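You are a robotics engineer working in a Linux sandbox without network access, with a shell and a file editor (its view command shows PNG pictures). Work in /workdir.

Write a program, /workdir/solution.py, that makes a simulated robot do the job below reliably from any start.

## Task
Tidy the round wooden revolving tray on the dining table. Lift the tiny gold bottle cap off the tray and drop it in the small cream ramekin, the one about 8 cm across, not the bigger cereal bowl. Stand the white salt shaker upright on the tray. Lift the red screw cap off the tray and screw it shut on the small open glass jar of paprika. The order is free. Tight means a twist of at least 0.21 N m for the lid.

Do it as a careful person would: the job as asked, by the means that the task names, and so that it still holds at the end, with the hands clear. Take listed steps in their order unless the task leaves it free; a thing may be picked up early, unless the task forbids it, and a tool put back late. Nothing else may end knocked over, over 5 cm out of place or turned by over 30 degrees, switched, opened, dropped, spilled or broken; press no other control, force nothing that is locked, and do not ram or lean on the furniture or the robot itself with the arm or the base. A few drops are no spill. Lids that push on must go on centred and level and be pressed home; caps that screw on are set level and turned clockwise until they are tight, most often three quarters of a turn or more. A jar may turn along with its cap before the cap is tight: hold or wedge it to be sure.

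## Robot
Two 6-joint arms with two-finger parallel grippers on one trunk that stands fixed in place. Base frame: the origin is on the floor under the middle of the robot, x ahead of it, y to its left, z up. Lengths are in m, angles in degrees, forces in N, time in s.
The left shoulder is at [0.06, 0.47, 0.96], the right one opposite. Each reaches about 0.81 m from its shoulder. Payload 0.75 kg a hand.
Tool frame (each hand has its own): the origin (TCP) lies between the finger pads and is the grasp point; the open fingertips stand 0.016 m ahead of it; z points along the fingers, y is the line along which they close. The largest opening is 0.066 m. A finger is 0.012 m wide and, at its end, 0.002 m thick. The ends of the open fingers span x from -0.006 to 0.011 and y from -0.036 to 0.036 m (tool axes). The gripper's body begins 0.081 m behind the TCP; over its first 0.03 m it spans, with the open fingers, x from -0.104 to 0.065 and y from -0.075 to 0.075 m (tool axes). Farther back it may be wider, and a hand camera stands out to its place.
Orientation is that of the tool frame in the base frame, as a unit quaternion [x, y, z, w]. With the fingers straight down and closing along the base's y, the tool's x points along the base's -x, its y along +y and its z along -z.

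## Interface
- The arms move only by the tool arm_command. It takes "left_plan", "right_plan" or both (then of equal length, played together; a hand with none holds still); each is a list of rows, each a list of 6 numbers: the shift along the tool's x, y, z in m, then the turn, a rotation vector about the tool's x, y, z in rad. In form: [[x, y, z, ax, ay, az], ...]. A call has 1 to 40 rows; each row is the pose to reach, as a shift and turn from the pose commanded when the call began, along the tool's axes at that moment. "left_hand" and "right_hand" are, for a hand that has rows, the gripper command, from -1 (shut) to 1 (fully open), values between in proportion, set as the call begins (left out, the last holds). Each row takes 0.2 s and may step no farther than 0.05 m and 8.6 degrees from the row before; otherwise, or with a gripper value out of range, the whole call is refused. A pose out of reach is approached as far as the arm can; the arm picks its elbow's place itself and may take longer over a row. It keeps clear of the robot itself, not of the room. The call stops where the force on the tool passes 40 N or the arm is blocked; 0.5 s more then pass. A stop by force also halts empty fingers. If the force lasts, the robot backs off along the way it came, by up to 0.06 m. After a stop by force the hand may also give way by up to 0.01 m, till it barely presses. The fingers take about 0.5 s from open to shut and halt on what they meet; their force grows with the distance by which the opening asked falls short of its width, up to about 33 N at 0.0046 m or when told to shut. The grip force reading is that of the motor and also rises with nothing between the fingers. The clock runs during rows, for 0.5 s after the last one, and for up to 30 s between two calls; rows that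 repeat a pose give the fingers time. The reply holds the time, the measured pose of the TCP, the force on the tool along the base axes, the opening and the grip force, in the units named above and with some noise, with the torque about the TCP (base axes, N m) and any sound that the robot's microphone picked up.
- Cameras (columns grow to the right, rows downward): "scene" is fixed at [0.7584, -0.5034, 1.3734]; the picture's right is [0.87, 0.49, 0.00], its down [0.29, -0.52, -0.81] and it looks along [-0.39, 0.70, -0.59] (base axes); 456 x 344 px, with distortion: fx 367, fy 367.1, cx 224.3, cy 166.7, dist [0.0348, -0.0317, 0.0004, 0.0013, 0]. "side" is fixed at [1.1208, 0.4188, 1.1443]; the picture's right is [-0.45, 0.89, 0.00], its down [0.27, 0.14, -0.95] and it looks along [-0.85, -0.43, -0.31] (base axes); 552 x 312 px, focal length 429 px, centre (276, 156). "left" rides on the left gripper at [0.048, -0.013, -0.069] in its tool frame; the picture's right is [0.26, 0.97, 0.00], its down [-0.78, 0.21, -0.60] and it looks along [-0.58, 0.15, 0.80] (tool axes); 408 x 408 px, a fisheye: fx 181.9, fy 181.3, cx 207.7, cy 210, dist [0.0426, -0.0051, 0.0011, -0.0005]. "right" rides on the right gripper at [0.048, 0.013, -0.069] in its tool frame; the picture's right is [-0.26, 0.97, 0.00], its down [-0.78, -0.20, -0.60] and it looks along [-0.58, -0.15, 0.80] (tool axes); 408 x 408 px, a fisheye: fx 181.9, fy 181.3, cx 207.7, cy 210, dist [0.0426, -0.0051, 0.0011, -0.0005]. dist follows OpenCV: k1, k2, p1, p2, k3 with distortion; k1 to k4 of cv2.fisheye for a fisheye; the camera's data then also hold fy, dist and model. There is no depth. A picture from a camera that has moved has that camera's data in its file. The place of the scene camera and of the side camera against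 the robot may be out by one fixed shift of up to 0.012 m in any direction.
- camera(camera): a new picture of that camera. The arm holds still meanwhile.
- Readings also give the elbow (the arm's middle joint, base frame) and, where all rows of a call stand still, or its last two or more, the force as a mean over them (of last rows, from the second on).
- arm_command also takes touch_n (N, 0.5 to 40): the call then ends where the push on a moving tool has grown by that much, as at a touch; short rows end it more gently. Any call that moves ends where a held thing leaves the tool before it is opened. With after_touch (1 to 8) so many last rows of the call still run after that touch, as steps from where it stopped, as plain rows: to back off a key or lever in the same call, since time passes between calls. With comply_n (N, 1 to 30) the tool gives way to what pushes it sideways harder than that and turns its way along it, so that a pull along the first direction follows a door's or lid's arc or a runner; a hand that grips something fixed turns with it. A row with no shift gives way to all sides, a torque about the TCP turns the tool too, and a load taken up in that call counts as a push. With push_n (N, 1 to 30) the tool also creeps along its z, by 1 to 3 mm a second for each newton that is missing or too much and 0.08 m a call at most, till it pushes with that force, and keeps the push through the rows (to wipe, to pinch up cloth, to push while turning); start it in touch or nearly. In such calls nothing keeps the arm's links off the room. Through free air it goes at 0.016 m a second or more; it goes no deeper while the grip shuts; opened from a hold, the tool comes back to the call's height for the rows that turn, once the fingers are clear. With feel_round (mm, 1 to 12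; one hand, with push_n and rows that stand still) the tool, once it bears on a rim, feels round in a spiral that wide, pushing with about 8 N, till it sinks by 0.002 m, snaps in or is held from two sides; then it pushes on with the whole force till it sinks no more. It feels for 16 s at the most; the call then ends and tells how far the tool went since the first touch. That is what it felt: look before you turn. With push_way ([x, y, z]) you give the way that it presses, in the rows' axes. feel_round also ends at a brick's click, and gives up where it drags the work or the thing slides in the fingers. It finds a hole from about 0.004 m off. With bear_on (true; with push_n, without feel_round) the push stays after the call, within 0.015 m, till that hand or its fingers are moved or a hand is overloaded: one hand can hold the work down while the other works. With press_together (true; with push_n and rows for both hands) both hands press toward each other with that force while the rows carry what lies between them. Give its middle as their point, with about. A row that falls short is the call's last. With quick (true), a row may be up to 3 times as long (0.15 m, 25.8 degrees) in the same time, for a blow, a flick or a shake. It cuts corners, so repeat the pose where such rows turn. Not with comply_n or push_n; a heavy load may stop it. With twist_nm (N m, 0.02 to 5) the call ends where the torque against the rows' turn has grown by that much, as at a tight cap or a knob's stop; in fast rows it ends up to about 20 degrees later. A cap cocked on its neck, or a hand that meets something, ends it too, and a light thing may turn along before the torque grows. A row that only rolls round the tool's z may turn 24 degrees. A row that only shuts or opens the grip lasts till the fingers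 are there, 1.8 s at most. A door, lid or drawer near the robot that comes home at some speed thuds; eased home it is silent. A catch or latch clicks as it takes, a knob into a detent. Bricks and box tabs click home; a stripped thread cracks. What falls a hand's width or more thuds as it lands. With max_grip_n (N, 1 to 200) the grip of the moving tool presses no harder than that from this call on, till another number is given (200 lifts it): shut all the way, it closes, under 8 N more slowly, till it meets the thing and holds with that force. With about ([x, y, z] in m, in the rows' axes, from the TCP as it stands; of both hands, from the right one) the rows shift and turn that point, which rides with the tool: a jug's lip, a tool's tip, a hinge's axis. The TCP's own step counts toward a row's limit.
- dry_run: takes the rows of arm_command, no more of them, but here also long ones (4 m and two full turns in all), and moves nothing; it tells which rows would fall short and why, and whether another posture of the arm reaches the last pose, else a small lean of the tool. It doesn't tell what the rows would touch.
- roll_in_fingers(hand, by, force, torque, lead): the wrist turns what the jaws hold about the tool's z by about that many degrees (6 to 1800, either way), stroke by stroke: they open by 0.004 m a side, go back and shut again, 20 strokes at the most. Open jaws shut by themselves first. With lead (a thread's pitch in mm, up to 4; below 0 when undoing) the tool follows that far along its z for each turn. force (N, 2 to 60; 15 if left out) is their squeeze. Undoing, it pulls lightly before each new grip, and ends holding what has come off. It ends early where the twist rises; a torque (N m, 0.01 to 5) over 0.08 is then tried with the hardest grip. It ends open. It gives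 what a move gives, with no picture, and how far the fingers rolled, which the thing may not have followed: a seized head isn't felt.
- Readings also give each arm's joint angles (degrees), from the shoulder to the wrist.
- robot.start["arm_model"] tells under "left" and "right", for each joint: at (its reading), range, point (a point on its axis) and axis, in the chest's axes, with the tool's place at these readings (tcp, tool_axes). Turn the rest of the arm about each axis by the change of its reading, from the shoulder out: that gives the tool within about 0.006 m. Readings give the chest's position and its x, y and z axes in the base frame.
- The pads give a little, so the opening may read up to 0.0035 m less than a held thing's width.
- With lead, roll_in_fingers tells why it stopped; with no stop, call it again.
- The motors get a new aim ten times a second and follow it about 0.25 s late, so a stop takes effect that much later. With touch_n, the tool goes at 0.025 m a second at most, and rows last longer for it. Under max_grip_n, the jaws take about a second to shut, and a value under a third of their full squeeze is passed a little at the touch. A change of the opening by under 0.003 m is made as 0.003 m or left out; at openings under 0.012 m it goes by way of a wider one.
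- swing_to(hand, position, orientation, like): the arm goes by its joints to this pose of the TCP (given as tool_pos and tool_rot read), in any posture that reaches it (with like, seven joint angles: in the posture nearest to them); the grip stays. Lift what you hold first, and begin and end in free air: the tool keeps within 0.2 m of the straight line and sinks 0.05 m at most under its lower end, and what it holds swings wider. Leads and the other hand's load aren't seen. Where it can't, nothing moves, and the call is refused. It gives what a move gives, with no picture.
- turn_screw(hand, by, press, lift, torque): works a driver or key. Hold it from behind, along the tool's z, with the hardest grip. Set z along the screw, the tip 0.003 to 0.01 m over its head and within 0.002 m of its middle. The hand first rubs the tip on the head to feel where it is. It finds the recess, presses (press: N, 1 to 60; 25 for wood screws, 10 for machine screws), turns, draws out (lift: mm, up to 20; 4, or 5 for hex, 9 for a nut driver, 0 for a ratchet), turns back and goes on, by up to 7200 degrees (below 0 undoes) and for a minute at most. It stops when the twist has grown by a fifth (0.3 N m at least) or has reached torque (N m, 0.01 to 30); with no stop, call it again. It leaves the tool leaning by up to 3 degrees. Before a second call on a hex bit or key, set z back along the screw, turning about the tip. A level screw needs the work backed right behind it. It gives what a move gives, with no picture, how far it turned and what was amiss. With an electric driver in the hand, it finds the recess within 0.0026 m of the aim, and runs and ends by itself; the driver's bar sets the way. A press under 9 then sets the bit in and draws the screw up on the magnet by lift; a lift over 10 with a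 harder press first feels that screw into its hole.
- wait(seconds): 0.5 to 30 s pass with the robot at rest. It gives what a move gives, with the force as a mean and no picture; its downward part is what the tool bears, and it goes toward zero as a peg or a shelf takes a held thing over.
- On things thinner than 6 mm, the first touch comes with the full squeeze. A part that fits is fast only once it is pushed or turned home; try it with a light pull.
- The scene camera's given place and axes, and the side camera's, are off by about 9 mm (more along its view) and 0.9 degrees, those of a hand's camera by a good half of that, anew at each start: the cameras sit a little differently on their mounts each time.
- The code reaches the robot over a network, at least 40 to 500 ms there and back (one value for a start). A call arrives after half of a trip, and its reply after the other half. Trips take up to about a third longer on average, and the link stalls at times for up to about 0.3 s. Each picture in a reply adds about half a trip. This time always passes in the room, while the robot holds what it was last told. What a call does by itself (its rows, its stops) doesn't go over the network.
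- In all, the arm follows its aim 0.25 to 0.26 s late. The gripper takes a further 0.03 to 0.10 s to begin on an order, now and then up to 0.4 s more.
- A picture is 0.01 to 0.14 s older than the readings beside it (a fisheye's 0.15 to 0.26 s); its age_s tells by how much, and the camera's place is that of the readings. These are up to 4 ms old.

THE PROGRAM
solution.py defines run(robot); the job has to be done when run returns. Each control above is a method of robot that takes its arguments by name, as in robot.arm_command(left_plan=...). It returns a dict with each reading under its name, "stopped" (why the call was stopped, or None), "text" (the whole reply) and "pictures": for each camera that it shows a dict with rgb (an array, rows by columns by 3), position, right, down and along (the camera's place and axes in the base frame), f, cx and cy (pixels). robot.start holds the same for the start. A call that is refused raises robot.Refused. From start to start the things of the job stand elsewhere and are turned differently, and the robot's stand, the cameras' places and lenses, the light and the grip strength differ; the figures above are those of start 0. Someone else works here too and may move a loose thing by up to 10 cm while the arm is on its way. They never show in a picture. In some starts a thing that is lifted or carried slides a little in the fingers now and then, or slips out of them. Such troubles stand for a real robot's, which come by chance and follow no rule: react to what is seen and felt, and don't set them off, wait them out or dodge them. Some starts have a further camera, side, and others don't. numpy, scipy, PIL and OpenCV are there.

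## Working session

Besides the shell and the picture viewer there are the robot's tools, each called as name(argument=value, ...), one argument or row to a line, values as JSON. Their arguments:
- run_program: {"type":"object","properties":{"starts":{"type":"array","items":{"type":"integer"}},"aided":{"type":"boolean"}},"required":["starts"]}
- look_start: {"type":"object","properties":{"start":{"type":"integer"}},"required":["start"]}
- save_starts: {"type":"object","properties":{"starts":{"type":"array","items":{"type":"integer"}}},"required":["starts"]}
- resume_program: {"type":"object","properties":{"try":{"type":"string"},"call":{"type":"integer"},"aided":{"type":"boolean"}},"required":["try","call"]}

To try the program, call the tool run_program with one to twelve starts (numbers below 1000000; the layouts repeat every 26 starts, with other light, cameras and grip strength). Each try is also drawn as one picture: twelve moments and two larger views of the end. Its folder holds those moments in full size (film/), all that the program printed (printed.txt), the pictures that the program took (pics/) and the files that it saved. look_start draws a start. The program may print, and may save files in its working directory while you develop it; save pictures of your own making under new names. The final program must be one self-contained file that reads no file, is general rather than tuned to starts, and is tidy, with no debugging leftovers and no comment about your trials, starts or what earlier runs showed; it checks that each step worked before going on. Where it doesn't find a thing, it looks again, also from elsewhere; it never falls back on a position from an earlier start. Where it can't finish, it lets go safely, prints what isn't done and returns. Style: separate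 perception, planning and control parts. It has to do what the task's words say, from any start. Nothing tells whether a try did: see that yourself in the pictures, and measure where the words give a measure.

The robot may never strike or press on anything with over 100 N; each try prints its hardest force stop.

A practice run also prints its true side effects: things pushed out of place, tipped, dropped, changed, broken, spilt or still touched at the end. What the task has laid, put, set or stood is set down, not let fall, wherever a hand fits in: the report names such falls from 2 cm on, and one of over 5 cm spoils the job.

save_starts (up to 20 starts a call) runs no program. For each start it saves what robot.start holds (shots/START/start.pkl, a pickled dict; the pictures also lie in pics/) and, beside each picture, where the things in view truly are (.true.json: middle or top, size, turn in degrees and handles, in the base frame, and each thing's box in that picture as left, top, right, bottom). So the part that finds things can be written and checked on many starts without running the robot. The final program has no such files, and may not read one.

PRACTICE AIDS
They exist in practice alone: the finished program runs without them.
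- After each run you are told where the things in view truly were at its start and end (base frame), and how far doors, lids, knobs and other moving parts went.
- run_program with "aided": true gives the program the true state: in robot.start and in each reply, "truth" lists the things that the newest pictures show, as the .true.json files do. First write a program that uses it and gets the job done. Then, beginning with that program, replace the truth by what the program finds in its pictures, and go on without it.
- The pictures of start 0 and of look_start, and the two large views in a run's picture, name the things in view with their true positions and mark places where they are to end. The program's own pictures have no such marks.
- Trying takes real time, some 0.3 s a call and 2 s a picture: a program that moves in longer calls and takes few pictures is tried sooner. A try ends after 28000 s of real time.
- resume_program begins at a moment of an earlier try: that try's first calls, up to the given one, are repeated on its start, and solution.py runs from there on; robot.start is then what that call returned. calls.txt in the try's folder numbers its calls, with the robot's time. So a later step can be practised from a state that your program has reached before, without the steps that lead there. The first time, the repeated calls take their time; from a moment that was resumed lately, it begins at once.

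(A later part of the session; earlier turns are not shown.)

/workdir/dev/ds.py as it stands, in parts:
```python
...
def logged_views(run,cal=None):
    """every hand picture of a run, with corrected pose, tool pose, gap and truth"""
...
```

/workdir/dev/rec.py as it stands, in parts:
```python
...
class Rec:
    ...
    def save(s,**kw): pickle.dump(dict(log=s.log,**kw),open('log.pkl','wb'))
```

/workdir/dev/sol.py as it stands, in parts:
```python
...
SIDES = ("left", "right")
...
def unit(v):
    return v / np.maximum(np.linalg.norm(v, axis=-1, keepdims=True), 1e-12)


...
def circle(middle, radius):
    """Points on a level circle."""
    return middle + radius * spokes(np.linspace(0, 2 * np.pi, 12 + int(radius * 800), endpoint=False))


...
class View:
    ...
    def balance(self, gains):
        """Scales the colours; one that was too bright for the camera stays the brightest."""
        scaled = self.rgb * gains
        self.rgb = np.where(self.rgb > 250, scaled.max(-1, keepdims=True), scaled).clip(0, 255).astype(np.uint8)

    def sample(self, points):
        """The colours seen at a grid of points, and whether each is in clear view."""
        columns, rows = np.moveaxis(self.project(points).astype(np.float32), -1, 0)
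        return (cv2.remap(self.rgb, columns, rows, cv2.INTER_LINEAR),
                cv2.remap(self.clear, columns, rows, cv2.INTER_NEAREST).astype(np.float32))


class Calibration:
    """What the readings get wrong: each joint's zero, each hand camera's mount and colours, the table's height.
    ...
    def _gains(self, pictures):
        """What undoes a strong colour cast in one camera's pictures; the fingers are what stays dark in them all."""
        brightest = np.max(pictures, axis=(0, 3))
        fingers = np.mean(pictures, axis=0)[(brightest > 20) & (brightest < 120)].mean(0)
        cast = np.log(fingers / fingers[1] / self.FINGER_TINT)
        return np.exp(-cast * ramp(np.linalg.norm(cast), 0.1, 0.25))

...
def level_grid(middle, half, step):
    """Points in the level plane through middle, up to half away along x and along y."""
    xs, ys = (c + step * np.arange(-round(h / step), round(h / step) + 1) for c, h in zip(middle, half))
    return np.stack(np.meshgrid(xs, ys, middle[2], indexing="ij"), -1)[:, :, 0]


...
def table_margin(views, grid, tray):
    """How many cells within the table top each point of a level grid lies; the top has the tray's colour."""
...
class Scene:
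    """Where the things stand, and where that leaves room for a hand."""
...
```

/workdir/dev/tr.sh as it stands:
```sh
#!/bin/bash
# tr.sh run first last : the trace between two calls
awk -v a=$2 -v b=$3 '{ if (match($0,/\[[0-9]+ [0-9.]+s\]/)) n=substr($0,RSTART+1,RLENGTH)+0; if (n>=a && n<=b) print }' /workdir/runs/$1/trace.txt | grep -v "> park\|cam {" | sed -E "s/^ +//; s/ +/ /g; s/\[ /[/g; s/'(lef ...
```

```bash
cd /workdir; cat dev/src/d_find.py
```

```text
# ======================================================================================
# Perception: finding the things
# ======================================================================================

REDNESS = np.array([1.0, -2.0, 1.0])


def hue_and_chroma(rgb):
    """Hue from 0 (red) to 1 (yellow), and chroma from 0 (grey) to 1, for warm colours."""
    red, green, blue = np.moveaxis(rgb.astype(np.float32), -1, 0)
    return (green - blue) / np.maximum(red - blue, 1), (red - blue) / np.maximum(red, 1)


def red(rgb):
    hue, chroma = hue_and_chroma(rgb)
    return ramp(hue, 0.36, 0.26) * ramp(chroma, 0.08, 0.18)


def crimson(rgb):
    """A strict red, which dark wood is not."""
    return ramp(rgb @ REDNESS / np.maximum(rgb[..., 0], 1), 0.25, 0.5)


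def glossy_red(rgb):
    return np.maximum(red(rgb), 0.75 * ramp(rgb.min(-1), 190.0, 220.0))


def pale(rgb):
    return ramp(np.abs(hue_and_chroma(rgb)[1]), 0.48, 0.35) * ramp(rgb.max(-1), 80.0, 130.0)


def glossy_gold(rgb):
    hue, chroma = hue_and_chroma(rgb)
    warm = np.maximum(ramp(hue, 0.25, 0.55), ramp(chroma, 0.2, 0.1)) * ramp(chroma, -0.2, -0.08)
    return warm * ramp(rgb.max(-1), 50.0, 80.0)


def wooden(rgb):
    hue, chroma = hue_and_chroma(rgb)
    return ramp(np.abs(hue - 0.5), 0.25, 0.15) * ramp(chroma, 0.25, 0.4)


class Shape(NamedTuple):
    """A round thing, and how it is known from above: by a circular edge and by a coloured patch."""

    name: str           # the same for all forms of one thing
    radius: float
    height: float
    edge: tuple         # height and radius
    patch: tuple        # height and radius
    tint: Callable
    convincing: float   # the least score that counts as seeing it in a single picture


TRAY = Shape("tray", 0.165, 0.040, (0.027, 0.155), (0.027, 0.14), wooden, 0.25)
CAP = Shape("bottle cap", 0.0145, 0.006, (0.005, 0.0138), (0.006, 0.010), glossy_gold, 0.45)
EDGEWISE_CAP = CAP._replace(height=0.028, convincing=0.47)
LID = Shape("red cap", 0.0195, 0.018, (0.017, 0.019), (0.018, 0.015), glossy_red, 0.45)
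RAMEKIN = Shape("ramekin", 0.042, 0.041, (0.040, 0.041), (0.038, 0.034), pale, 0.42)
SHAKER = Shape("salt shaker", 0.021, 0.082, (0.069, 0.0155), (0.072, 0.011), pale, 0.5)
FALLEN_SHAKER = SHAKER._replace(radius=0.058, height=0.042, convincing=0.65)    # placed by its waist
JAR = Shape("jar", 0.0215, 0.1005, (0.099, 0.0165), (0.050, 0.012), red, 0.24)
CAPPED_JAR = Shape("jar", 0.0215, 0.106, (0.105, 0.019), (0.106, 0.016), glossy_red, 0.45)
TRAY_FLOOR = 0.027
SHAKER_PROFILE = ((0.0, 0.008, 0.058, 0.069, 0.077), (0.018, 0.021, 0.0145, 0.016, 0.012))    # heights, radii
WAIST, FALLEN_WAIST, FALLEN_DIP = 0.058, 0.017, 5 * DEG    # its waist's height, upright and fallen; its head's dip


def from_afar(shape):
    """How a thing is known from a distance: the glass jar by the top of its paprika."""
    return JAR._replace(edge=(0.058, 0.018), patch=(0.058, 0.012), convincing=0.45) if shape is JAR else shape


def edge_directions(rgb):
    """The edges of a picture as complex numbers: the angle is twice the normal's, the size up to 1."""
    lab = cv2.GaussianBlur(cv2.cvtColor(rgb, cv2.COLOR_RGB2Lab) * np.float32([0.6, 1.5, 1.5]), (0, 0), 0.9)
    slope = (cv2.Sobel(lab, -1, 0, 1) + 1j * cv2.Sobel(lab, -1, 1, 0)) / 8
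    return (slope ** 2).sum(-1) / ((np.abs(slope) ** 2).sum(-1) + 3.0 ** 2)


def level_grid(middle, half, step):
    """Points in the level plane through middle, up to half away along x and along y."""
    xs, ys = (c + step * np.arange(-round(h / step), round(h / step) + 1) for c, h in zip(middle, half))
    return np.stack(np.meshgrid(xs, ys, middle[2], indexing="ij"), -1)[:, :, 0]


def score_places(shape, views, middle, half, step):
    """A grid of places for the thing's foot, and how well its edge and patch show at each, up to 1."""
    count = int(shape.edge[1] / step) + 4
    offsets = step * (np.arange(-count, count + 1)[:, None] + 1j * np.arange(-count, count + 1))
    ring = np.exp(-0.5 * ((np.abs(offsets) - shape.edge[1]) / (0.5 * step + 0.0002)) ** 2)
    ring, radial = ring / ring.sum(), np.exp(2j * np.angle(offsets))
    disc = (np.abs(offsets) <= shape.patch[1]) / (np.abs(offsets) <= shape.patch[1]).sum()
    grid = level_grid(middle, np.add(half, count * step), step)
    fit, tint, weights = np.zeros((3,) + grid.shape[:2])
    for view in views:
        rgb, clear = view.sample(grid + shape.edge[0] * UP)
        clear = cv2.erode(clear, np.ones((3, 3)))
        edges, edge_seen = edge_directions(rgb) * clear, cv2.filter2D(clear, -1, ring)
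        rgb, clear = view.sample(grid + shape.patch[0] * UP)
        patch_seen = cv2.filter2D(clear, -1, disc)
        sight = view.eye - grid - shape.edge[0] * UP
        distance = np.linalg.norm(sight, axis=-1)
        steepness = ramp(sight[..., 2] / distance, np.minimum(2 * distance, 0.45), 0.8)
        weight = ramp(edge_seen, 0.4, 0.9) * ramp(patch_seen, 0.2, 0.7) * steepness / distance ** 2
        fit += weight / np.maximum(edge_seen, 0.4) * (cv2.filter2D(edges.real, -1, ring * radial.real)
                                                      + cv2.filter2D(edges.imag, -1, ring * radial.imag))
        tint += weight / np.maximum(patch_seen, 0.2) * cv2.filter2D(shape.tint(rgb) * clear, -1, disc)
        weights += weight
    inner = (slice(count, -count),) * 2
    return grid[inner], (np.maximum(fit, 0) * tint ** 2 / (weights + 1.0) ** 3)[inner]


def shows(shape, view, place):
    """Whether the thing's colour shows where its patch should be, from any side."""
    rgb, clear = view.sample(np.array([circle(place + shape.patch[0] * UP, 0.6 * shape.patch[1])]))
    return (shape.tint(rgb) * clear).sum() >= 0.3 * clear.sum()


def shaker_outline(axis, sight):
    """Points on the salt shaker's outline along a line of sight, from its waist; the outward direction at each."""
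    heights, fan = np.arange(0.006, 0.073, 0.006), np.arange(-50, 51, 25) * DEG
    aside = unit(np.cross(axis, sight))
    headward, footward = unit(np.cross(sight, aside)), np.cross(axis, aside) * np.sign(axis @ sight)
    spine, flank = np.outer(heights - WAIST, axis), np.outer(np.interp(heights, *SHAKER_PROFILE), aside)
    head, foot = (np.outer(np.sin(fan), aside) + np.outer(np.cos(fan), way) for way in (headward, footward))
    return (np.vstack([spine + flank, spine - flank, 0.008 * axis + 0.016 * head, 0.018 * foot - WAIST * axis]),
            np.vstack([unit(flank), -unit(flank), head, [-headward] * len(foot)]))


def shaker_fit(view, waists, axis, margin=0.0012):
    """For each place of the salt shaker's waist: how sharply its outline shows, and how pale it is inside."""
    outline, outward = shaker_outline(axis, waists.mean(0) - view.eye)
    inner, seen = view.sample(waists[:, None] + outline - margin * outward)
    outer, clear = view.sample(waists[:, None] + outline + margin * outward)
    step, counts = np.linalg.norm(outer.astype(float) - inner, axis=-1), seen * clear
    weights = counts / np.maximum(counts.sum(1, keepdims=True), 0.7 * len(outline))
    return (weights * step / (step + 30)).sum(1), (weights * pale(inner)).sum(1)


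def fallen_axis(towards):
    return np.cos(FALLEN_DIP) * spokes(towards) - np.sin(FALLEN_DIP) * UP


def fallen_shaker_scores(view, places, towards, margin):
    sharp, inside = shaker_fit(view, places + FALLEN_WAIST * UP, fallen_axis(towards), margin)
    return sharp * np.sqrt(inside)


def edgewise_cap_scores(view, places, towards, margin):
    """For each place of the bottle cap on edge: how well it shows as a deep gold blob that ends on both sides."""
    def contrast(first, second):
        step = np.linalg.norm(first.astype(float) - second, axis=-1)
        return step / (step + 15)

    axis, middles = spokes(towards), places[:, None] + CAP.edge[1] * UP
    rim = spokes(np.arange(0, 360, 15) * DEG)[:, :2] @ (np.cross(axis, UP), UP)
    outward = unit(np.cross(np.cross(axis, rim), middles - view.eye))
    outward *= np.sign((outward * rim).sum(-1, keepdims=True))
    outline = middles + CAP.edge[1] * rim + CAP.height / 2 * np.sign(outward @ axis)[..., None] * axis
    (inner, seen), (outer, clear) = (view.sample(outline + way * margin * outward) for way in (-1, 1))
    hue, chroma = hue_and_chroma(inner)
    gold = ramp(hue, 0.25, 0.35) * ramp(chroma - np.maximum(hue_and_chroma(outer)[1], 0.48), 0.0, 0.1)
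    ends = contrast(*(view.sample(middles + reach * rim[::12])[0] for reach in (0.011, 0.018)))
    return (seen * clear * contrast(inner, outer)).mean(1) * np.sqrt(gold.mean(1) * ends.min(1))


# The things that may lie on their sides: how they are scored; the step and the margin of a first, rough search.
ON_SIDE = {FALLEN_SHAKER: (fallen_shaker_scores, 0.004, 0.005), EDGEWISE_CAP: (edgewise_cap_scores, 0.003, 0.0025)}


def best_on_side(form, view, places):
    """The score, the place and the axis' direction of the likeliest thing on its side near places."""
    score, step, rough_margin = ON_SIDE[form]

    def best(places, towards, margin):
        scores = score(view, places, towards, margin)
        return scores.max(), places[scores.argmax()], towards

    rough = [best(places, towards, rough_margin) for towards in np.arange(0, 360, 15) * DEG]
    return max((best(level_grid(place, (2 * step,) * 2, 0.001).reshape(-1, 3), towards + change, 0.0012)
                for _, place, towards in sorted(rough, key=lambda fit: -fit[0])[:6]
                for change in np.arange(-9, 10, 3) * DEG), key=lambda fit: fit[0])


def pinpoint(shape, view, place):
    """The exact place of a flat cylinder, from its top edge and the near part of its foot."""
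    around = spokes(np.arange(0, 360, 10) * DEG)
    near = around[around @ spokes(heading(place, view.eye)) > 0.3]
    outward = np.vstack([around, near])
    outline = shape.edge[1] * outward + np.outer(np.arange(len(outward)) < len(around), shape.height * UP)
    places = level_grid(place, (0.004, 0.004), 0.0004).reshape(-1, 3)
    inner, outer = (view.sample(places[:, None] + outline + way * outward)[0] for way in (-0.0007, 0.0007))
    return places[np.sqrt(np.linalg.norm(outer.astype(float) - inner, axis=-1)).sum(1).argmax()]


def red_edge(view, points, outward, reach):
    """How far along outward from each point a red thing ends, and how sharply."""
    along = np.arange(-reach, reach, 0.0001)
    rgb = view.sample(points[:, None] + along[:, None] * outward[:, None])[0]
    fall = -np.gradient(cv2.GaussianBlur(rgb @ REDNESS, (0, 0), 3, sigmaY=0.1), axis=1)
    return along[fall.argmax(1)], np.maximum(fall.max(1), 1e-6)


def robust_fit(slopes, values, weights, prior=0.0):
    """Least squares that pays little heed to values which are off by over a few tenths of a millimetre."""
    solution = np.zeros(slopes.shape[1])
    for scale in (0.004, 0.002, 0.001, 0.0005, 0.0003):
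        weighted = slopes.T * weights / (1 + ((values - slopes @ solution) / scale) ** 2)
        solution = np.linalg.solve(weighted @ slopes + np.diag(prior + np.full(len(solution), 1e-6)), weighted @ values)
    return solution, np.mean(np.abs(values - slopes @ solution) < 0.0005)


def jar_axis(view, place):
    """The jar's place, from the disc of paprika that shows through its mouth from straight above."""
    outward, middle, radius = spokes(np.arange(0, 360, 5) * DEG), place + 0.07 * UP, 0.0142
    for reach in (0.005, 0.002):
        offsets, sharpness = red_edge(view, middle + radius * outward, outward, reach)
        change, agreement = robust_fit(np.c_[outward[:, :2], np.ones(len(outward))], offsets, sharpness)
        middle, radius = middle + (*change[:2], 0), radius + change[2]
    return middle - 0.07 * UP if agreement > 0.6 else None


def lid_from_above(view, lid):
    """The pose of the held red cap's foot, from its near lower edge and its far upper edge; lid is the expected one."""
    fan = spokes(heading((0, 0), carry(inverse(lid), view.eye)) + np.arange(-54, 55, 3) * DEG)
    points = np.vstack([LID.radius * fan, 0.017 * UP - 0.0188 * fan])
    for reach in (0.007, 0.0025, 0.0012):
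        normals = unit(np.cross(np.cross(UP, points), points - carry(inverse(lid), view.eye)))
        normals *= np.sign((normals * (points - LID.height / 2 * UP)).sum(1, keepdims=True))
        offsets, sharpness = red_edge(view, carry(lid, points), normals @ lid[:3, :3].T, reach)
        shift, agreement = robust_fit(normals, offsets, sharpness / sharpness.mean(), prior=np.array([0, 0, 0.15]))
        lid = lid @ make_pose(shift)
    return lid if agreement > 0.6 else None


def lid_from_beside(view, foot):
    """How far from the expected foot the red cap on the jar shows from the side, if it shows."""
    near, heights = heading(foot, view.eye), np.arange(0.0013, 0.017, 0.0019)
    fan, aside = LID.radius * spokes(near + np.arange(-63, 64, 9) * DEG), spokes(near + np.pi / 2)
    inside = np.vstack([fan + height * UP for height in heights])
    around = np.vstack([fan + height * UP for height in (-0.0027, -0.0007, 0.0185, 0.0205)]
                       + [np.outer(heights, UP) + reach * aside for reach in (-0.022, -0.02, 0.02, 0.022)])
    shift = np.zeros(3)
    for step, count in ((0.0025, 12), (0.0005, 7)):
        shifts = shift + step * np.array(list(itertools.product(range(-count, count + 1), repeat=3)))
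        within, without = (crimson(view.sample(foot + shifts[:, None] + points)[0]) for points in (inside, around))
        scores = within.mean(1) - without.mean(1) - 60 * (shifts ** 2).sum(1)
        shift = shifts[scores.argmax()]
    return shift if scores.max() > 0.35 else None


def within_long_edges(top, tray):
    """A map of the table top without what a long straight edge parts from the tray's map, such as a chair's seat."""
    cells = np.moveaxis(np.indices(top.shape), 0, -1)
    border = cells[top > cv2.erode(top, np.ones((3, 3)), iterations=2)]
    kept = top.copy()
    for normal in spokes(np.arange(0, 360) * DEG)[:, :2]:
        depths, counts = np.unique(np.round(border @ normal), return_counts=True)
        beyond = cells @ normal > depths[counts.argmax()] + 2
        if counts.max() > 75 and tray[beyond].sum() < 0.2 * tray.sum() and top[beyond].sum() < 0.3 * top.sum():
            kept[beyond] = 0
    return kept


def table_margin(views, grid, tray):
    """How many cells within the table top each point of a level grid lies; the top has the tray's colour."""
    chromas = []
    for view in views:
        rgb, clear = view.sample(grid)
        counts = (clear > 0) & (unit(view.eye - grid)[..., 2] > 0.6) & (rgb.max(-1) > 70)
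        chromas.append(np.ma.masked_array(hue_and_chroma(rgb)[1], ~counts))
    chroma, on_tray = np.ma.median(np.ma.array(chromas), axis=0).filled(0), apart(grid, tray) < TRAY.radius
    top = (chroma > 0.8 * np.median(chroma[on_tray])).astype(np.uint8)
    top = cv2.morphologyEx(top, cv2.MORPH_CLOSE, np.ones((5, 5)))
    cv2.drawContours(top, cv2.findContours(top, cv2.RETR_EXTERNAL, cv2.CHAIN_APPROX_SIMPLE)[0], -1, 1, cv2.FILLED)
    return cv2.distanceTransform(within_long_edges(top, on_tray), cv2.DIST_L2, 5)


def cap_shows_in(view, ramekin):
    """Whether the bottle cap shows in the ramekin: by its gold or, where glare makes it white, by its outline."""
    grid = level_grid(ramekin + RAMEKIN.height * UP, (0.04, 0.04), 0.0007)
    rgb, clear = view.sample(grid)
    chroma = hue_and_chroma(rgb)[1][(apart(grid, ramekin) < 0.033) & (clear > 0)]
    gold = len(chroma) and np.mean(chroma > np.median(chroma) + 0.3) > 0.02
    return bool(gold or score_places(CAP, [view], ramekin + 0.006 * UP, (0.018, 0.018), 0.001)[1].max() > 0.5)
```

```bash
cd /workdir; dev/tr.sh 048_start11 235 296 170; ls runs/048_start11 runs/048_start11/pics | tail -40
```

```text
[235 363.7s] arm2 l p[479. 104.7 46. ] t0 y0 l0 F[7 -5 4] T0.03 g42.9 
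[236 364.8s] arm2 l p[478.3 105.2 44.8] t0 y0 l0 F[-11 11 1] T-0.04 g42.9 
[237 366.0s] arm2 l p[477.4 105.7 43.5] t-0 y0 l0 F[8 -7 5] T0.07 g42.9 
[238 367.3s] arm2 {h: -1.0} l p[477.2 106.6 43.4] t-0 y0 l0 F[-10 10 4] T-0.03 g27.7 
= pick -> Choice(0 left t0 y0)
= fetch -> Choice(0 left t0 y0)
[239 369.3s] arm4 l p[476.7 106.6 68.7] t-0 y0 l0 F[-2 1 -8] T0.00 g27.7 
[240 372.3s] arm11 l p[466.5 284.8 81.5] t0 y4 l-0 F[16 -8 -4] T0.01 g27.7 
[241 374.9s] arm9 l p[411.8 407.8 82. ] t1 y6 l-0 F[14 -4 -5] T0.03 g26.9 
[242 376.4s] arm4 l p[411.5 410.1 110. ] t0 y5 l-0 F[-2 0 -10] T0.01 g26.9 
= best_place(ramekin) -> ([410. 412. 0.] 0.770) err [-4. 2.]
[244 378.6s] arm4 l p[411.5 411. 76.8] t-1 y6 l-0 F[3 1 6] T0.05 g26.9 
[245 379.9s] arm3 l p[413.1 410.6 62. ] t-0 y5 l-0 F[3 0 6] T0.03 g26.9 
[246 381.3s] arm3 l p[413. 410.8 48.9] t-0 y5 l-0 F[3 -2 6] T0.09 g26.9 
[247 382.6s] arm2 {h: 0.3} l p[412.1 411.2 48.2] t-0 y5 l-0 F[4 -2 4] T-0.02 g43.3 
[248 384.2s] arm4 l p[415.3 411.2 79.5] t-0 y5 l-0 F[-3 0 -9] T0.04 g43.3 
[249 385.6s] arm2 {h: 1.0} l p[416. 411.9 81.2] t0 y5 l0 F[5 0 -7] T0.04 g65.9 
> cap_in_ramekin()
> search(ramekin)
> look_round(ramekin)
[250 387.9s] arm8 l p[418.2 412.2 200.1] t1 y5 l-0 F[-1 -1 -9] T-0.09 g65.9 
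[251 389.3s] arm3 l p[411.4 412.8 199.9] t0 y-0 l0 F[15 -3 -1] T0.03 g65.9 
= best_place(ramekin) -> ([411. 411. 0.] 0.591) err [-3. 1.]
= look_round -> True
= cap_shows_in([411. 411. 0.]) -> True
= cap_in_ramekin -> True
> turn_tray_back()
> stand_shaker()
> look_round(tray)
[254 391.8s] arm3 l p[423.2 402.4 199.8] t0 y-0 l-0 F[-13 4 -4] T-0.09 g65.9 
[255 394.1s] arm8 l p[520.9 187. 198.2] t-1 y0 l0 F[-22 15 -6] T-0.07 g65.9 
= best_place(tray) -> ([522. 192. 0.] 0.397) err [1. 6.]
= look_round -> True
> fetch(salt shaker 72)
> choose([588. -74. 0.])
> choose([510. -30. 0.])
= choose -> Choice(30 left t30 y-0)
> choose([462. 92. 27.])
= choose -> Choice(0 left t0 y-0)
> choose([442. 112. 27.])
= choose -> Choice(0 left t0 y-0)
> choose([502. 72. 27.])
= choose -> Choice(9 left t9 y0)
> choose([422. 132. 27.])
= choose -> Choice(0 left t0 y-0)
> choose([482. 92. 27.])
= choose -> Choice(0 left t0 y-0)
> choose([550. -40. 0.])
= choose -> Choice(44 left t42 y-0)
> choose([462. 112. 27.])
= choose -> Choice(0 left t0 y-0)
> choose([540. -50. 0.])
= choose -> Choice(44 left t42 y-0)
> choose([300. 200. 0.])
= choose -> Choice(0 left t0 y-0)
> choose([522. 72. 27.])
= choose -> Choice(12 left t12 y0)
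> choose([442. 132. 27.])
= choose -> Choice(0 left t0 y-0)
> choose([588. -74. 0.])
= choose -> Choice(27 right t27 y-0)
> pick(salt shaker)
> approach(salt shaker)
> choose([588. -74. 0.])
= choose -> Choice(27 right t27 y-0)
[257 405.4s] arm13 l p[318.7 464.5 333.2] t1 y-0 l-0 F[12 -1 5] T0.00 g65.9 
[258 406.8s] arm3 l p[307.8 470.6 329.4] t0 y-0 l-0 F[11 -2 5] T0.02 g65.9 
[259 411.0s] arm17 r p[589.7 -76.1 173.1] t27 y-0 l-0 F[-27 -22 -5] T0.04 g65.9 
= best_place(salt shaker) -> ([591. -76. 0.] 0.769) err [6. 7.]
= best_side_place(salt shaker [588. -74. 0.] 0.125) -> ([588. -76. 0.] 0.379)
= approach -> Choice(27 right t27 y0)
> straddle_tall(right salt shaker P[590.3 -76.5 59.8])
[261 413.5s] arm5 r p[577.7 -87.3 120.3] t27 y0 l-0 F[25 20 -3] T-0.07 g65.9 
> stays(salt shaker)
= stays -> False
[263 415.1s] arm2 {h: 1.0} r p[577.8 -87.4 120.6] t27 y0 l-0 F[23 19 -3] T-0.07 g65.9 
[264 417.1s] arm6 r p[563.5 -98.4 176.8] t27 y0 l-0 F[22 17 -1] T-0.04 g65.9 
TROUBLE in straddle_tall(right salt shaker P[590.3 -76.5 59.8]): the salt shaker is no longer before the fingers
> let_go(True)
[265 420.8s] arm15 r p[318. -463.7 340.1] t3 y-0 l0 F[14 1 6] T0.00 g65.9 
[266 422.2s] arm3 r p[310.7 -471. 330.9] t0 y0 l-0 F[1 2 3] T0.08 g65.9 
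> stand_shaker()
> look_round(tray)
[267 425.8s] arm13 l p[521.9 188.3 197.5] t-0 y1 l0 F[-21 14 -5] T-0.02 g65.9 
= best_place(tray) -> ([522. 191. 0.] 0.329) err [1. 5.]
= look_round -> True
> fetch(salt shaker 72)
> choose([591. -76. 0.])
> choose([510. -30. 0.])
= choose -> Choice(30 left t30 y-0)
> choose([462. 91. 27.])
= choose -> Choice(0 left t0 y-0)
> choose([442. 111. 27.])
= choose -> Choice(0 left t0 y-0)
> choose([502. 71. 27.])
= choose -> Choice(9 left t9 y-0)
> choose([422. 131. 27.])
= choose -> Choice(0 left t0 y-0)
> choose([482. 91. 27.])
= choose -> Choice(0 left t0 y-0)
> choose([462. 111. 27.])
= choose -> Choice(0 left t0 y-0)
> choose([550. -40. 0.])
= choose -> Choice(44 left t42 y-0)
> choose([540. -50. 0.])
= choose -> Choice(44 left t42 y-0)
> choose([522. 71. 27.])
= choose -> Choice(12 left t12 y0)
> choose([300. 200. 0.])
= choose -> Choice(0 left t0 y-0)
> choose([442. 131. 27.])
= choose -> Choice(0 left t0 y-0)
> choose([591. -76. 0.])
= choose -> Choice(27 right t27 y-0)
> pick(salt shaker)
> approach(salt shaker)
> choose([591. -76. 0.])
= choose -> Choice(27 right t27 y-0)
[269 434.9s] arm3 l p[521.3 186.2 198.8] t-1 y1 l1 F[-21 15 -6] T-0.05 g65.9 
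[270 438.2s] arm13 l p[325.4 461.7 329.4] t0 y0 l-0 F[12 -2 4] T0.04 g65.9 
[271 439.6s] arm3 l p[309.1 470.1 329.8] t0 y0 l0 F[12 -1 5] T0.02 g65.9 
[272 443.6s] arm16 r p[588.3 -79.5 165.1] t26 y-0 l0 F[-26 -21 -4] T0.03 g65.9 
= best_place(salt shaker) -> ([676. -128. 0.] 0.574) err [10. 5.]
= best_side_place(salt shaker [591. -76. 0.] 0.125) -> ([672. -125. 0.] 0.439)
> choose([676. -128. 0.])
= choose -> Choice(43 right t42 y-0)
[274 446.3s] arm5 r p[667.7 -123.4 162.4] t40 y-0 l0 F[7 6 6] T0.01 g65.9 
[275 447.7s] arm3 r p[672.5 -127.3 160.2] t41 y0 l0 F[15 9 -2] T0.05 g65.9 
= best_place(salt shaker) -> ([676. -129. 0.] 0.804) err [10. 4.]
= best_side_place(salt shaker [676. -128. 0.] 0.125) -> ([671. -131. 0.] 0.434)
= approach -> Choice(43 right t42 y0)
> straddle_tall(right salt shaker P[674.8 -129.6 59.5])
[277 450.2s] arm5 r p[651.7 -142. 111.2] t42 y0 l0 F[25 15 -4] T-0.05 g65.9 
> stays(salt shaker)
= stays -> True
[279 452.0s] arm3 r p[660. -138.3 100.9] t43 y0 l-0 F[-22 -12 4] T-0.03 g65.9 
> stays(salt shaker)
= stays -> True
[281 453.9s] arm4 r p[668.7 -135. 75.9] t42 y-0 l0 F[-25 -15 3] T0.08 g65.9 
> stays(salt shaker)
= stays -> True
[283 455.7s] arm3 r p[670.9 -131.7 65.9] t42 y-0 l0 F[-24 -15 5] T-0.12 g65.9 
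[284 457.0s] arm3 r p[675.9 -129.1 60.3] t42 y0 l-0 F[-26 -16 4] T0.00 g65.9 
[285 458.4s] arm2 {h: -1.0} r p[676.3 -128.2 60.8] t42 y0 l0 F[-20 -13 5] T0.04 g27.7 
= pick -> Choice(43 right t42 y0)
> set_down(right [510. -30. 0.])
> bring(right P[508.8 -30.7 60.8])
[286 460.0s] arm4 r p[678. -125.6 78.4] t42 y-0 l0 F[-3 -1 -10] T0.07 g27.7 
[287 463.1s] arm12 r p[509.1 -29.8 91.9] t43 y-15 l0 F[14 16 -8] T-0.04 g27.3 
[288 464.5s] arm3 r p[511. -23.2 93.3] t44 y-15 l1 F[-8 -10 13] T-0.16 g24.6 
> land(right P[508.8 -30.7 60.8])
[289 466.3s] arm2 r p[504.6 -32.9 86.2] t41 y-15 l-0 F[-2 -5 0] T-0.03 g0.0 STOP stopped in row 2 (right hand): the held thing left the tool; the commanded pose is now th
TROUBLE in land(right P[508.8 -30.7 60.8]): a move was stopped (stopped in row 2 (right hand): the held thing left the tool; the commanded pose is now the measured one)
> let_go(True)
[290 467.2s] arm1 r p[504.7 -32.8 86.4] t41 y-15 l-0 F[1 0 -5] T0.03 g0.0 
[291 468.8s] arm2 {h: 1.0} r p[504.6 -32.4 86.7] t41 y-15 l-0 F[0 0 -4] T0.07 g65.9 
[292 470.7s] arm6 r p[483.2 -43.9 155.4] t42 y-16 l0 F[12 15 -6] T0.06 g65.9 
[293 474.7s] arm16 r p[320.4 -467.4 330.7] t3 y0 l1 F[2 2 -9] T0.01 g65.9 
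[294 476.1s] arm3 r p[309.1 -471.5 329.1] t1 y1 l1 F[10 0 4] T0.06 g65.9 
> stand_shaker()
> look_round(tray)
[295 479.5s] arm13 l p[523.6 188.3 199.2] t-0 y0 l0 F[-23 16 -6] T-0.04 g65.9 
= best_place(tray) -> ([522. 191. 0.] 0.394) err [1. 5.]
= look_round -> True
> fetch(salt shaker 72)
> search(salt shaker)
> look_round(salt shaker)
775_left.json
775_left.png
776_right.json
776_right.png
778_left.json
778_left.png
779_right.json
779_right.png
781_left.json
781_left.png
783_left.json
783_left.png
786_right.json
786_right.png
788_right.json
788_right.png
791_left.json
791_left.png
793_left.json
793_left.png
795_left.json
795_left.png
799_left.json
799_left.png
802_left.json
802_left.png
804_left.json
804_left.png
806_left.json
806_left.png
808_left.json
808_left.png
810_left.json
810_left.png
812_left.json
812_left.png
814_left.json
814_left.png
816_left.json
816_left.png
```

```bash
cd /workdir; ls runs/048_start11 runs/048_start11/film; ls runs/048_start11/pics | awk -F_ '$1>=250 && $1<=310' | grep png; cat runs/048_start11/*.txt | grep -i -A25 "truly" | head -60
```

```text
runs/048_start11:
calls.txt
film
film.png
log.pkl
pics
printed.txt
solution.py
trace.txt

runs/048_start11/film:
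00_0s.png
01_40s.png
02_115s.png
03_162s.png
04_228s.png
05_353s.png
06_489s.png
07_776s.png
08_908s.png
09_1071s.png
10_1330s.png
11_1532s.png
252_left.png
264_left.png
278_left.png
287_left.png
288_left.png
292_left.png
296_right.png
298_right.png
305_left.png
```

```bash
cd /workdir; ls runs/048_start11/pics | grep png | sort -n | awk -F_ '$1>=225 && $1<=330' | tr '\n' ' '; sed -n 255,300p runs/048_start11/calls.txt | cut -c1-150
```

```text
226_left.png 228_left.png 230_left.png 232_left.png 247_left.png 249_left.png 252_left.png 264_left.png 278_left.png 287_left.png 288_left.png 292_left.png 296_right.png 298_right.png 305_left.png 311_right.png 314_right.png 316_right.png 318_right.png 320_right.png 255 394.1 s arm_command
256 394.4 s camera
257 405.4 s arm_command
258 406.8 s arm_command
259 411.0 s arm_command
260 411.2 s camera
261 413.5 s arm_command
262 413.8 s camera
263 415.1 s arm_command
264 417.1 s arm_command
265 420.8 s arm_command
266 422.2 s arm_command
267 425.8 s arm_command
268 426.0 s camera
269 434.9 s arm_command
270 438.2 s arm_command
271 439.6 s arm_command
272 443.6 s arm_command
273 443.8 s camera
274 446.3 s arm_command
275 447.7 s arm_command
276 447.9 s camera
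277 450.2 s arm_command
278 450.4 s camera
279 452.0 s arm_command
280 452.2 s camera
281 453.9 s arm_command
282 454.2 s camera
283 455.7 s arm_command
284 457.0 s arm_command
285 458.4 s arm_command
286 460.0 s arm_command
287 463.1 s arm_command
288 464.5 s arm_command
289 466.3 s arm_command
290 467.2 s arm_command
291 468.8 s arm_command
292 470.7 s arm_command
293 474.7 s arm_command
294 476.1 s arm_command
295 479.5 s arm_command
296 479.7 s camera
297 483.5 s arm_command
298 484.8 s arm_command
299 488.8 s arm_command
300 489.1 s camera
```

View /workdir/runs/048_start11/film/06_489s.png

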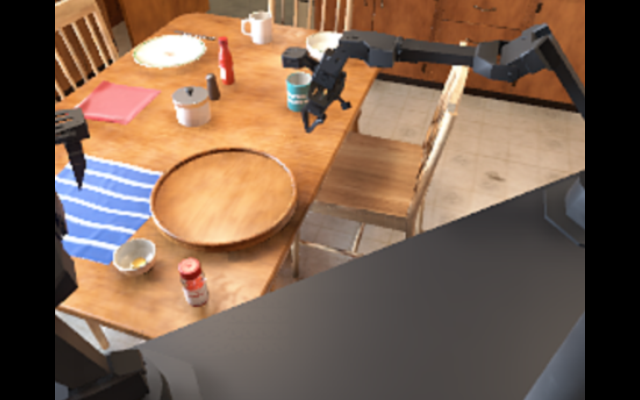

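```bash
cd /workdir; cat /tmp/map2.py; cat dev/ds.py | head -60; cat dev/tracer.py | head -120
```

```text
import sys; sys.path.insert(0,'/workdir/dev')
from ds import *
from PIL import Image
S=pickle.load(open('/tmp/surveys.pkl','rb'))
for run in ('026_start11',):
    S.append(dict(run=run,views=[dict(v.__dict__) for v in logged_views(run) if v.call<37]))
cal=Calibration({}); grid=level_grid(Scene.MIDDLE,Scene.HALF,0.005); tiles=[]
for r in S:
    V=[mk(v) for v in r['views']]; T=np.r_[V[-1].truth['middle of the revolving tray']['top'][:2],0]
    G={s:cal._gains([v.rgb for v in V if v.side==s]) for s in SIDES}
    for v in V: v.balance(G[v.side])
    if max(np.abs(np.log(G[s])).max() for s in SIDES)>0.05: print(r['run'],G)
    m=table_margin(V,grid,T)*0.005; rg=[]
    for view in V:
        rgb,clear=view.sample(grid[::2,::2]); c=(clear>0)&(unit(view.eye-grid[::2,::2])[...,2]>0.6); rg.append(np.ma.masked_array(rgb,~np.dstack([c]*3)))
    o=np.ma.median(np.ma.array(rg),axis=0).filled(0).astype(np.uint8); k=m[::2,::2]>0.0345; o[k]=o[k]*0.5+(0,120,0)
    o=cv2.resize(o,None,fx=1.5,fy=1.5); cv2.putText(o,r['run'].split('start')[1],(2,12),0,0.45,(0,0,255),1); tiles.append(o)
while len(tiles)%9: tiles.append(tiles[0]*0)
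Image.fromarray(np.vstack([np.hstack(tiles[i:i+9]) for i in range(0,len(tiles),9)])).save('/tmp/map.png')
import pickle,glob,sys,numpy as np,cv2
sys.path.insert(0,'/workdir/dev')
from sol import *
np.set_printoptions(precision=2,suppress=True,linewidth=200)
def mk(d):
    v=View.__new__(View); v.__dict__.update(d); return v
def prep(v,gap=0.066):
    v.clear=np.ones(v.rgb.shape[:2],np.uint8); v.hide_hand(v.tool,gap,False)
def load(run):
    D=pickle.load(open(f'/workdir/runs/{run}/log.pkl','rb')); st=D['log'][0][2]
    chest=np.array(st['chest position']); cal=Calibration({s:Chain(st['arm_model'][s],chest) for s in SIDES}); cal.values=D['values']
    sv=[]
    for s,q,d in D['shots']:
        v=mk(dict(d)); v.pose=cal.camera_pose(s,q,v.pose); v.side=s; v.tool=cal.tool_pose(s,q); prep(v); sv.append(v)
    cu=[]
    for n,s,p,d,t in D.get('views',[]):
        v=mk(d); v.side=s; v.tool=p; v.name=n; v.truth=t; prep(v); cu.append(v)
    return dict(cal=cal,survey=sv,close=cu,truth=D.get('truth0'),start=st,D=D)
RUNS=sorted(r.split('/')[-1] for r in glob.glob('/workdir/runs/018_*') if '.' not in r.split('/')[-1])
def logged_views(run,cal=None):
    """every hand picture of a run, with corrected pose, tool pose, gap and truth"""
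    D=pickle.load(open(f'/workdir/runs/{run}/log.pkl','rb')); st=dict(D['log'][0][2]); chest=np.array(st['chest position'])
    cal=Calibration({s:Chain(st['arm_model'][s],chest) for s in SIDES}); cal.values=D['values']; out=[]; T={}
    for i,(n,kw,r) in enumerate(D['log']):
        st.update(r); x=dict(D.get('extra',[])).get(i,{})
        if 'level' in x: cal.level_errors=x['level']; cal.length_errors={s:x[s] for s in SIDES}
        for t in r.get('truth') or []: T[t['name']]=t
        if n=='camera' and kw['camera'] in SIDES:
            s=kw['camera']; ch=cal.chains[s]; q=ch.blend(make_pose(st[s+'_tool_pos'],Rotation.from_quat(st[s+'_tool_rot']).as_matrix()),np.array(st[s+'_joint angles'])[ch.index]*DEG)
            v=View(r['pictures'][s]); v.pose=cal.camera_pose(s,q,v.pose); v.tool=cal.tool_pose(s,q); v.gap=st[s+'_finger_gap']; v.hide_hand(v.tool,v.gap,v.gap<0.042); v.call=i; v.side=s; v.truth=dict(T); out.append(v)
    return out
"""dev only: wraps the program with a call log and a trace"""
import sys,pickle,functools,traceback,copy,time
sys.path.insert(0,'/workdir/dev')
import numpy as np
np.set_printoptions(precision=1,suppress=True,linewidth=220)
K={'tray':'middle of the revolving tray','bottle cap':'bottle cap','red cap':'lid','jar':'spice jar','capped jar':'spice jar','ramekin':'ramekin','salt shaker':'salt shaker'}
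class Rec:
    def __init__(s,robot,out):
        s.r=robot; s.start=robot.start; s.Refused=robot.Refused; s.log=[('start',{},robot.start)]; s.truth={}; s.seen(robot.start); s.out=out; s.t=0; s.job=None; s.extra=[]
    def seen(s,r):
        for t in r.get('truth') or []: s.truth[t['name']]=t
    def __getattr__(s,n):
        f=getattr(s.r,n)
        def g(**kw):
            try: r=f(**kw)
            except Exception as e:
                s.out('  ! %s refused: %s'%(n,e)); raise
            s.log.append((n,kw,r)); s.seen(r); s.t=r.get('time',s.t)
            s.extra.append((len(s.log)-1,dict(copy.deepcopy(s.job.rig.calibration.length_errors),level=copy.deepcopy(s.job.rig.calibration.level_errors)) if s.job else {}))
            o=[]
            for side in ('left','right'):
                if side+'_plan' in kw or kw.get('hand')==side:
                    try:
                        a=s.job.rig.arms[side]; s.job.rig.readings.update(r); P=a.pose; st=s.S.stance(a,P)
                        o.append('%s p%s t%.0f y%.0f l%.0f F%s T%.2f g%.1f'%(side[0],P[:3,3]*1000,*(st[3:]/s.S.DEG),np.round(r[side+'_force']).astype(int),a.twist,a.gap*1000))
                    except Exception as e: o.append(repr(e))
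            opts={k:v for k,v in kw.items() if not k.endswith('_plan')}
            rows=max([len(v) for k,v in kw.items() if k.endswith('_plan')],default=0)
            notes=[(k,v) for k,v in r.items() if 'reach' in k or 'sound' in k or 'heard' in k]
            s.out('  [%d %.1fs] %s%s %s %s %s %s'%(len(s.log)-1,s.t,n[:3],rows or '',{k:(round(v,2) if isinstance(v,float) else v) for k,v in opts.items() if not isinstance(v,list)} or '',' | '.join(o),('STOP '+r['stopped'][:90]) if r.get('stopped') else '',notes or ''))
            return r
        return g
def show(S,v):
    if isinstance(v,S.Shape): return v.name
    if isinstance(v,S.Arm): return v.side
    if isinstance(v,S.Choice): return 'Choice(%.0f %s t%.0f y%.0f)'%(v.cost,v.arm.side,*(S.stance(v.arm,v.pose)[3:5]/S.DEG))
    if isinstance(v,np.ndarray) and v.shape==(4,4): return 'P'+str(v[:3,3]*1000)
    if isinstance(v,np.ndarray) and v.shape==(3,): return str(v*1000)
    if isinstance(v,(float,np.floating)): return '%.3f'%v
    if isinstance(v,tuple) and not hasattr(v,'_fields'): return '('+' '.join(show(S,x) for x in v)+')'
    if isinstance(v,(bool,np.bool_,int,str,type(None))): return str(v)
    return '.'
def traced(S,robot,main=None):
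    f=open('trace.txt','w'); depth=[0]
    def out(t): f.write(' '*depth[0]+t+'\n'); f.flush()
    rec=Rec(robot,out); rec.S=S
    def wrap(owner,name,quiet=False):
        g=getattr(owner,name)
        @functools.wraps(g)
        def h(*a,**k):
            t='%s(%s)'%(name,' '.join(x for x in (show(S,x) for x in a) if x!='.'))
            if not quiet: out('> '+t); depth[0]+=1
            try: r=g(*a,**k)
            except S.Trouble as e:
                if not quiet: depth[0]-=1
                if not getattr(e,'told',0): e.told=1; out('TROUBLE in %s: %s'%(t,e)); rec.nt=getattr(rec,'__dict__').get('nt',0)+1; rec.nt<=6 and print('[%d] T: %s'%(len(rec.log)-1,str(e)[:100]))
                raise
            if not quiet: depth[0]-=1
            if quiet or r is not None:
                extra=''
                if name=='best_place':
                    tr=rec.truth.get(K.get(a[1].name)); t='best_place(%s)'%a[1].name
                    if tr and r[0] is not None: extra=' err %s'%((r[0][:2]-np.array(tr.get('centre',tr.get('top')))[:2])*1000)
                out('= %s -> %s%s'%(t if quiet else name,show(S,r),extra))
            return r
        setattr(owner,name,h)
    for c in (S.Handler,S.Job):
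        for n,g in list(vars(c).items()):
            if callable(g) and not isinstance(g,staticmethod) and not n.startswith('_') and n not in ('other','placed','whereabouts','spot','note','tray_angle','travel','park','withdraw'): wrap(c,n)
    wrap(S.Scene,'best_place',True); wrap(S.Scene,'best_side_place',True); wrap(S.Scene,'rescue',True); wrap(S.Scene,'station',True); wrap(S.Calibration,'fit',True)
    for n in getattr(S,'TRACE',('jar_axis','lid_from_above','lid_from_beside','cap_shows_in','screwing_stroke','pinpoint')):
        if hasattr(S,n): wrap(S,n,True)
    init=S.Job.__init__
    def init2(self,r): rec.job=self; init(self,r)
    S.Job.__init__=init2
    try: (main or S.run)(rec)
    except Exception: out(traceback.format_exc()); print(traceback.format_exc()[-350:])
    finally:
        print('calls',len(rec.log),'pics',sum(n=='camera' for n,_,_ in rec.log),'time %.0f'%rec.t)
        j=rec.job
        pickle.dump(dict(log=rec.log,extra=rec.extra,values=j.rig.calibration.values,places={k.name:v for k,v in j.scene.places.items()}),open('log.pkl','wb'))
```

```bash
cd /workdir; rm -f /tmp/*.png; cat > /tmp/map3.py <<'E'
import sys; sys.path.insert(0,'/workdir/dev')
from ds import *
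from PIL import Image
tiles=[]
for run in sys.argv[1:]:
    V=[v for v in logged_views(run) if v.call<37]
    cal=Calibration({}); grid=level_grid(Scene.MIDDLE,Scene.HALF,0.005)
    T=np.r_[V[-1].truth['middle of the revolving tray']['top'][:2],0]
    G={s:cal._gains([v.rgb for v in V if v.side==s]) for s in SIDES}
    for v in V: v.balance(G[v.side])
    m=table_margin(V,grid,T)*0.005; rg=[]
    for view in V:
        rgb,clear=view.sample(grid); c=(clear>0)&(unit(view.eye-grid)[...,2]>0.6); rg.append(np.ma.masked_array(rgb,~np.dstack([c]*3)))
    o=np.ma.median(np.ma.array(rg),axis=0).filled(0).astype(np.uint8); o2=o.copy(); k=m>0.0345; o2[k]=o2[k]*0.5+(0,120,0)
    o=cv2.resize(np.vstack([o,o2]),None,fx=3,fy=3)
    cv2.circle(o,(int((-0.03+0.65)/0.005*3),int((0.51-0.16)/0.005*3)),5,(255,0,0),2)
    tiles.append(o)
Image.fromarray(np.hstack(tiles)).save('/tmp/map.png')
E
python3 /tmp/map3.py 048_start11
```

```text
(no output)
```

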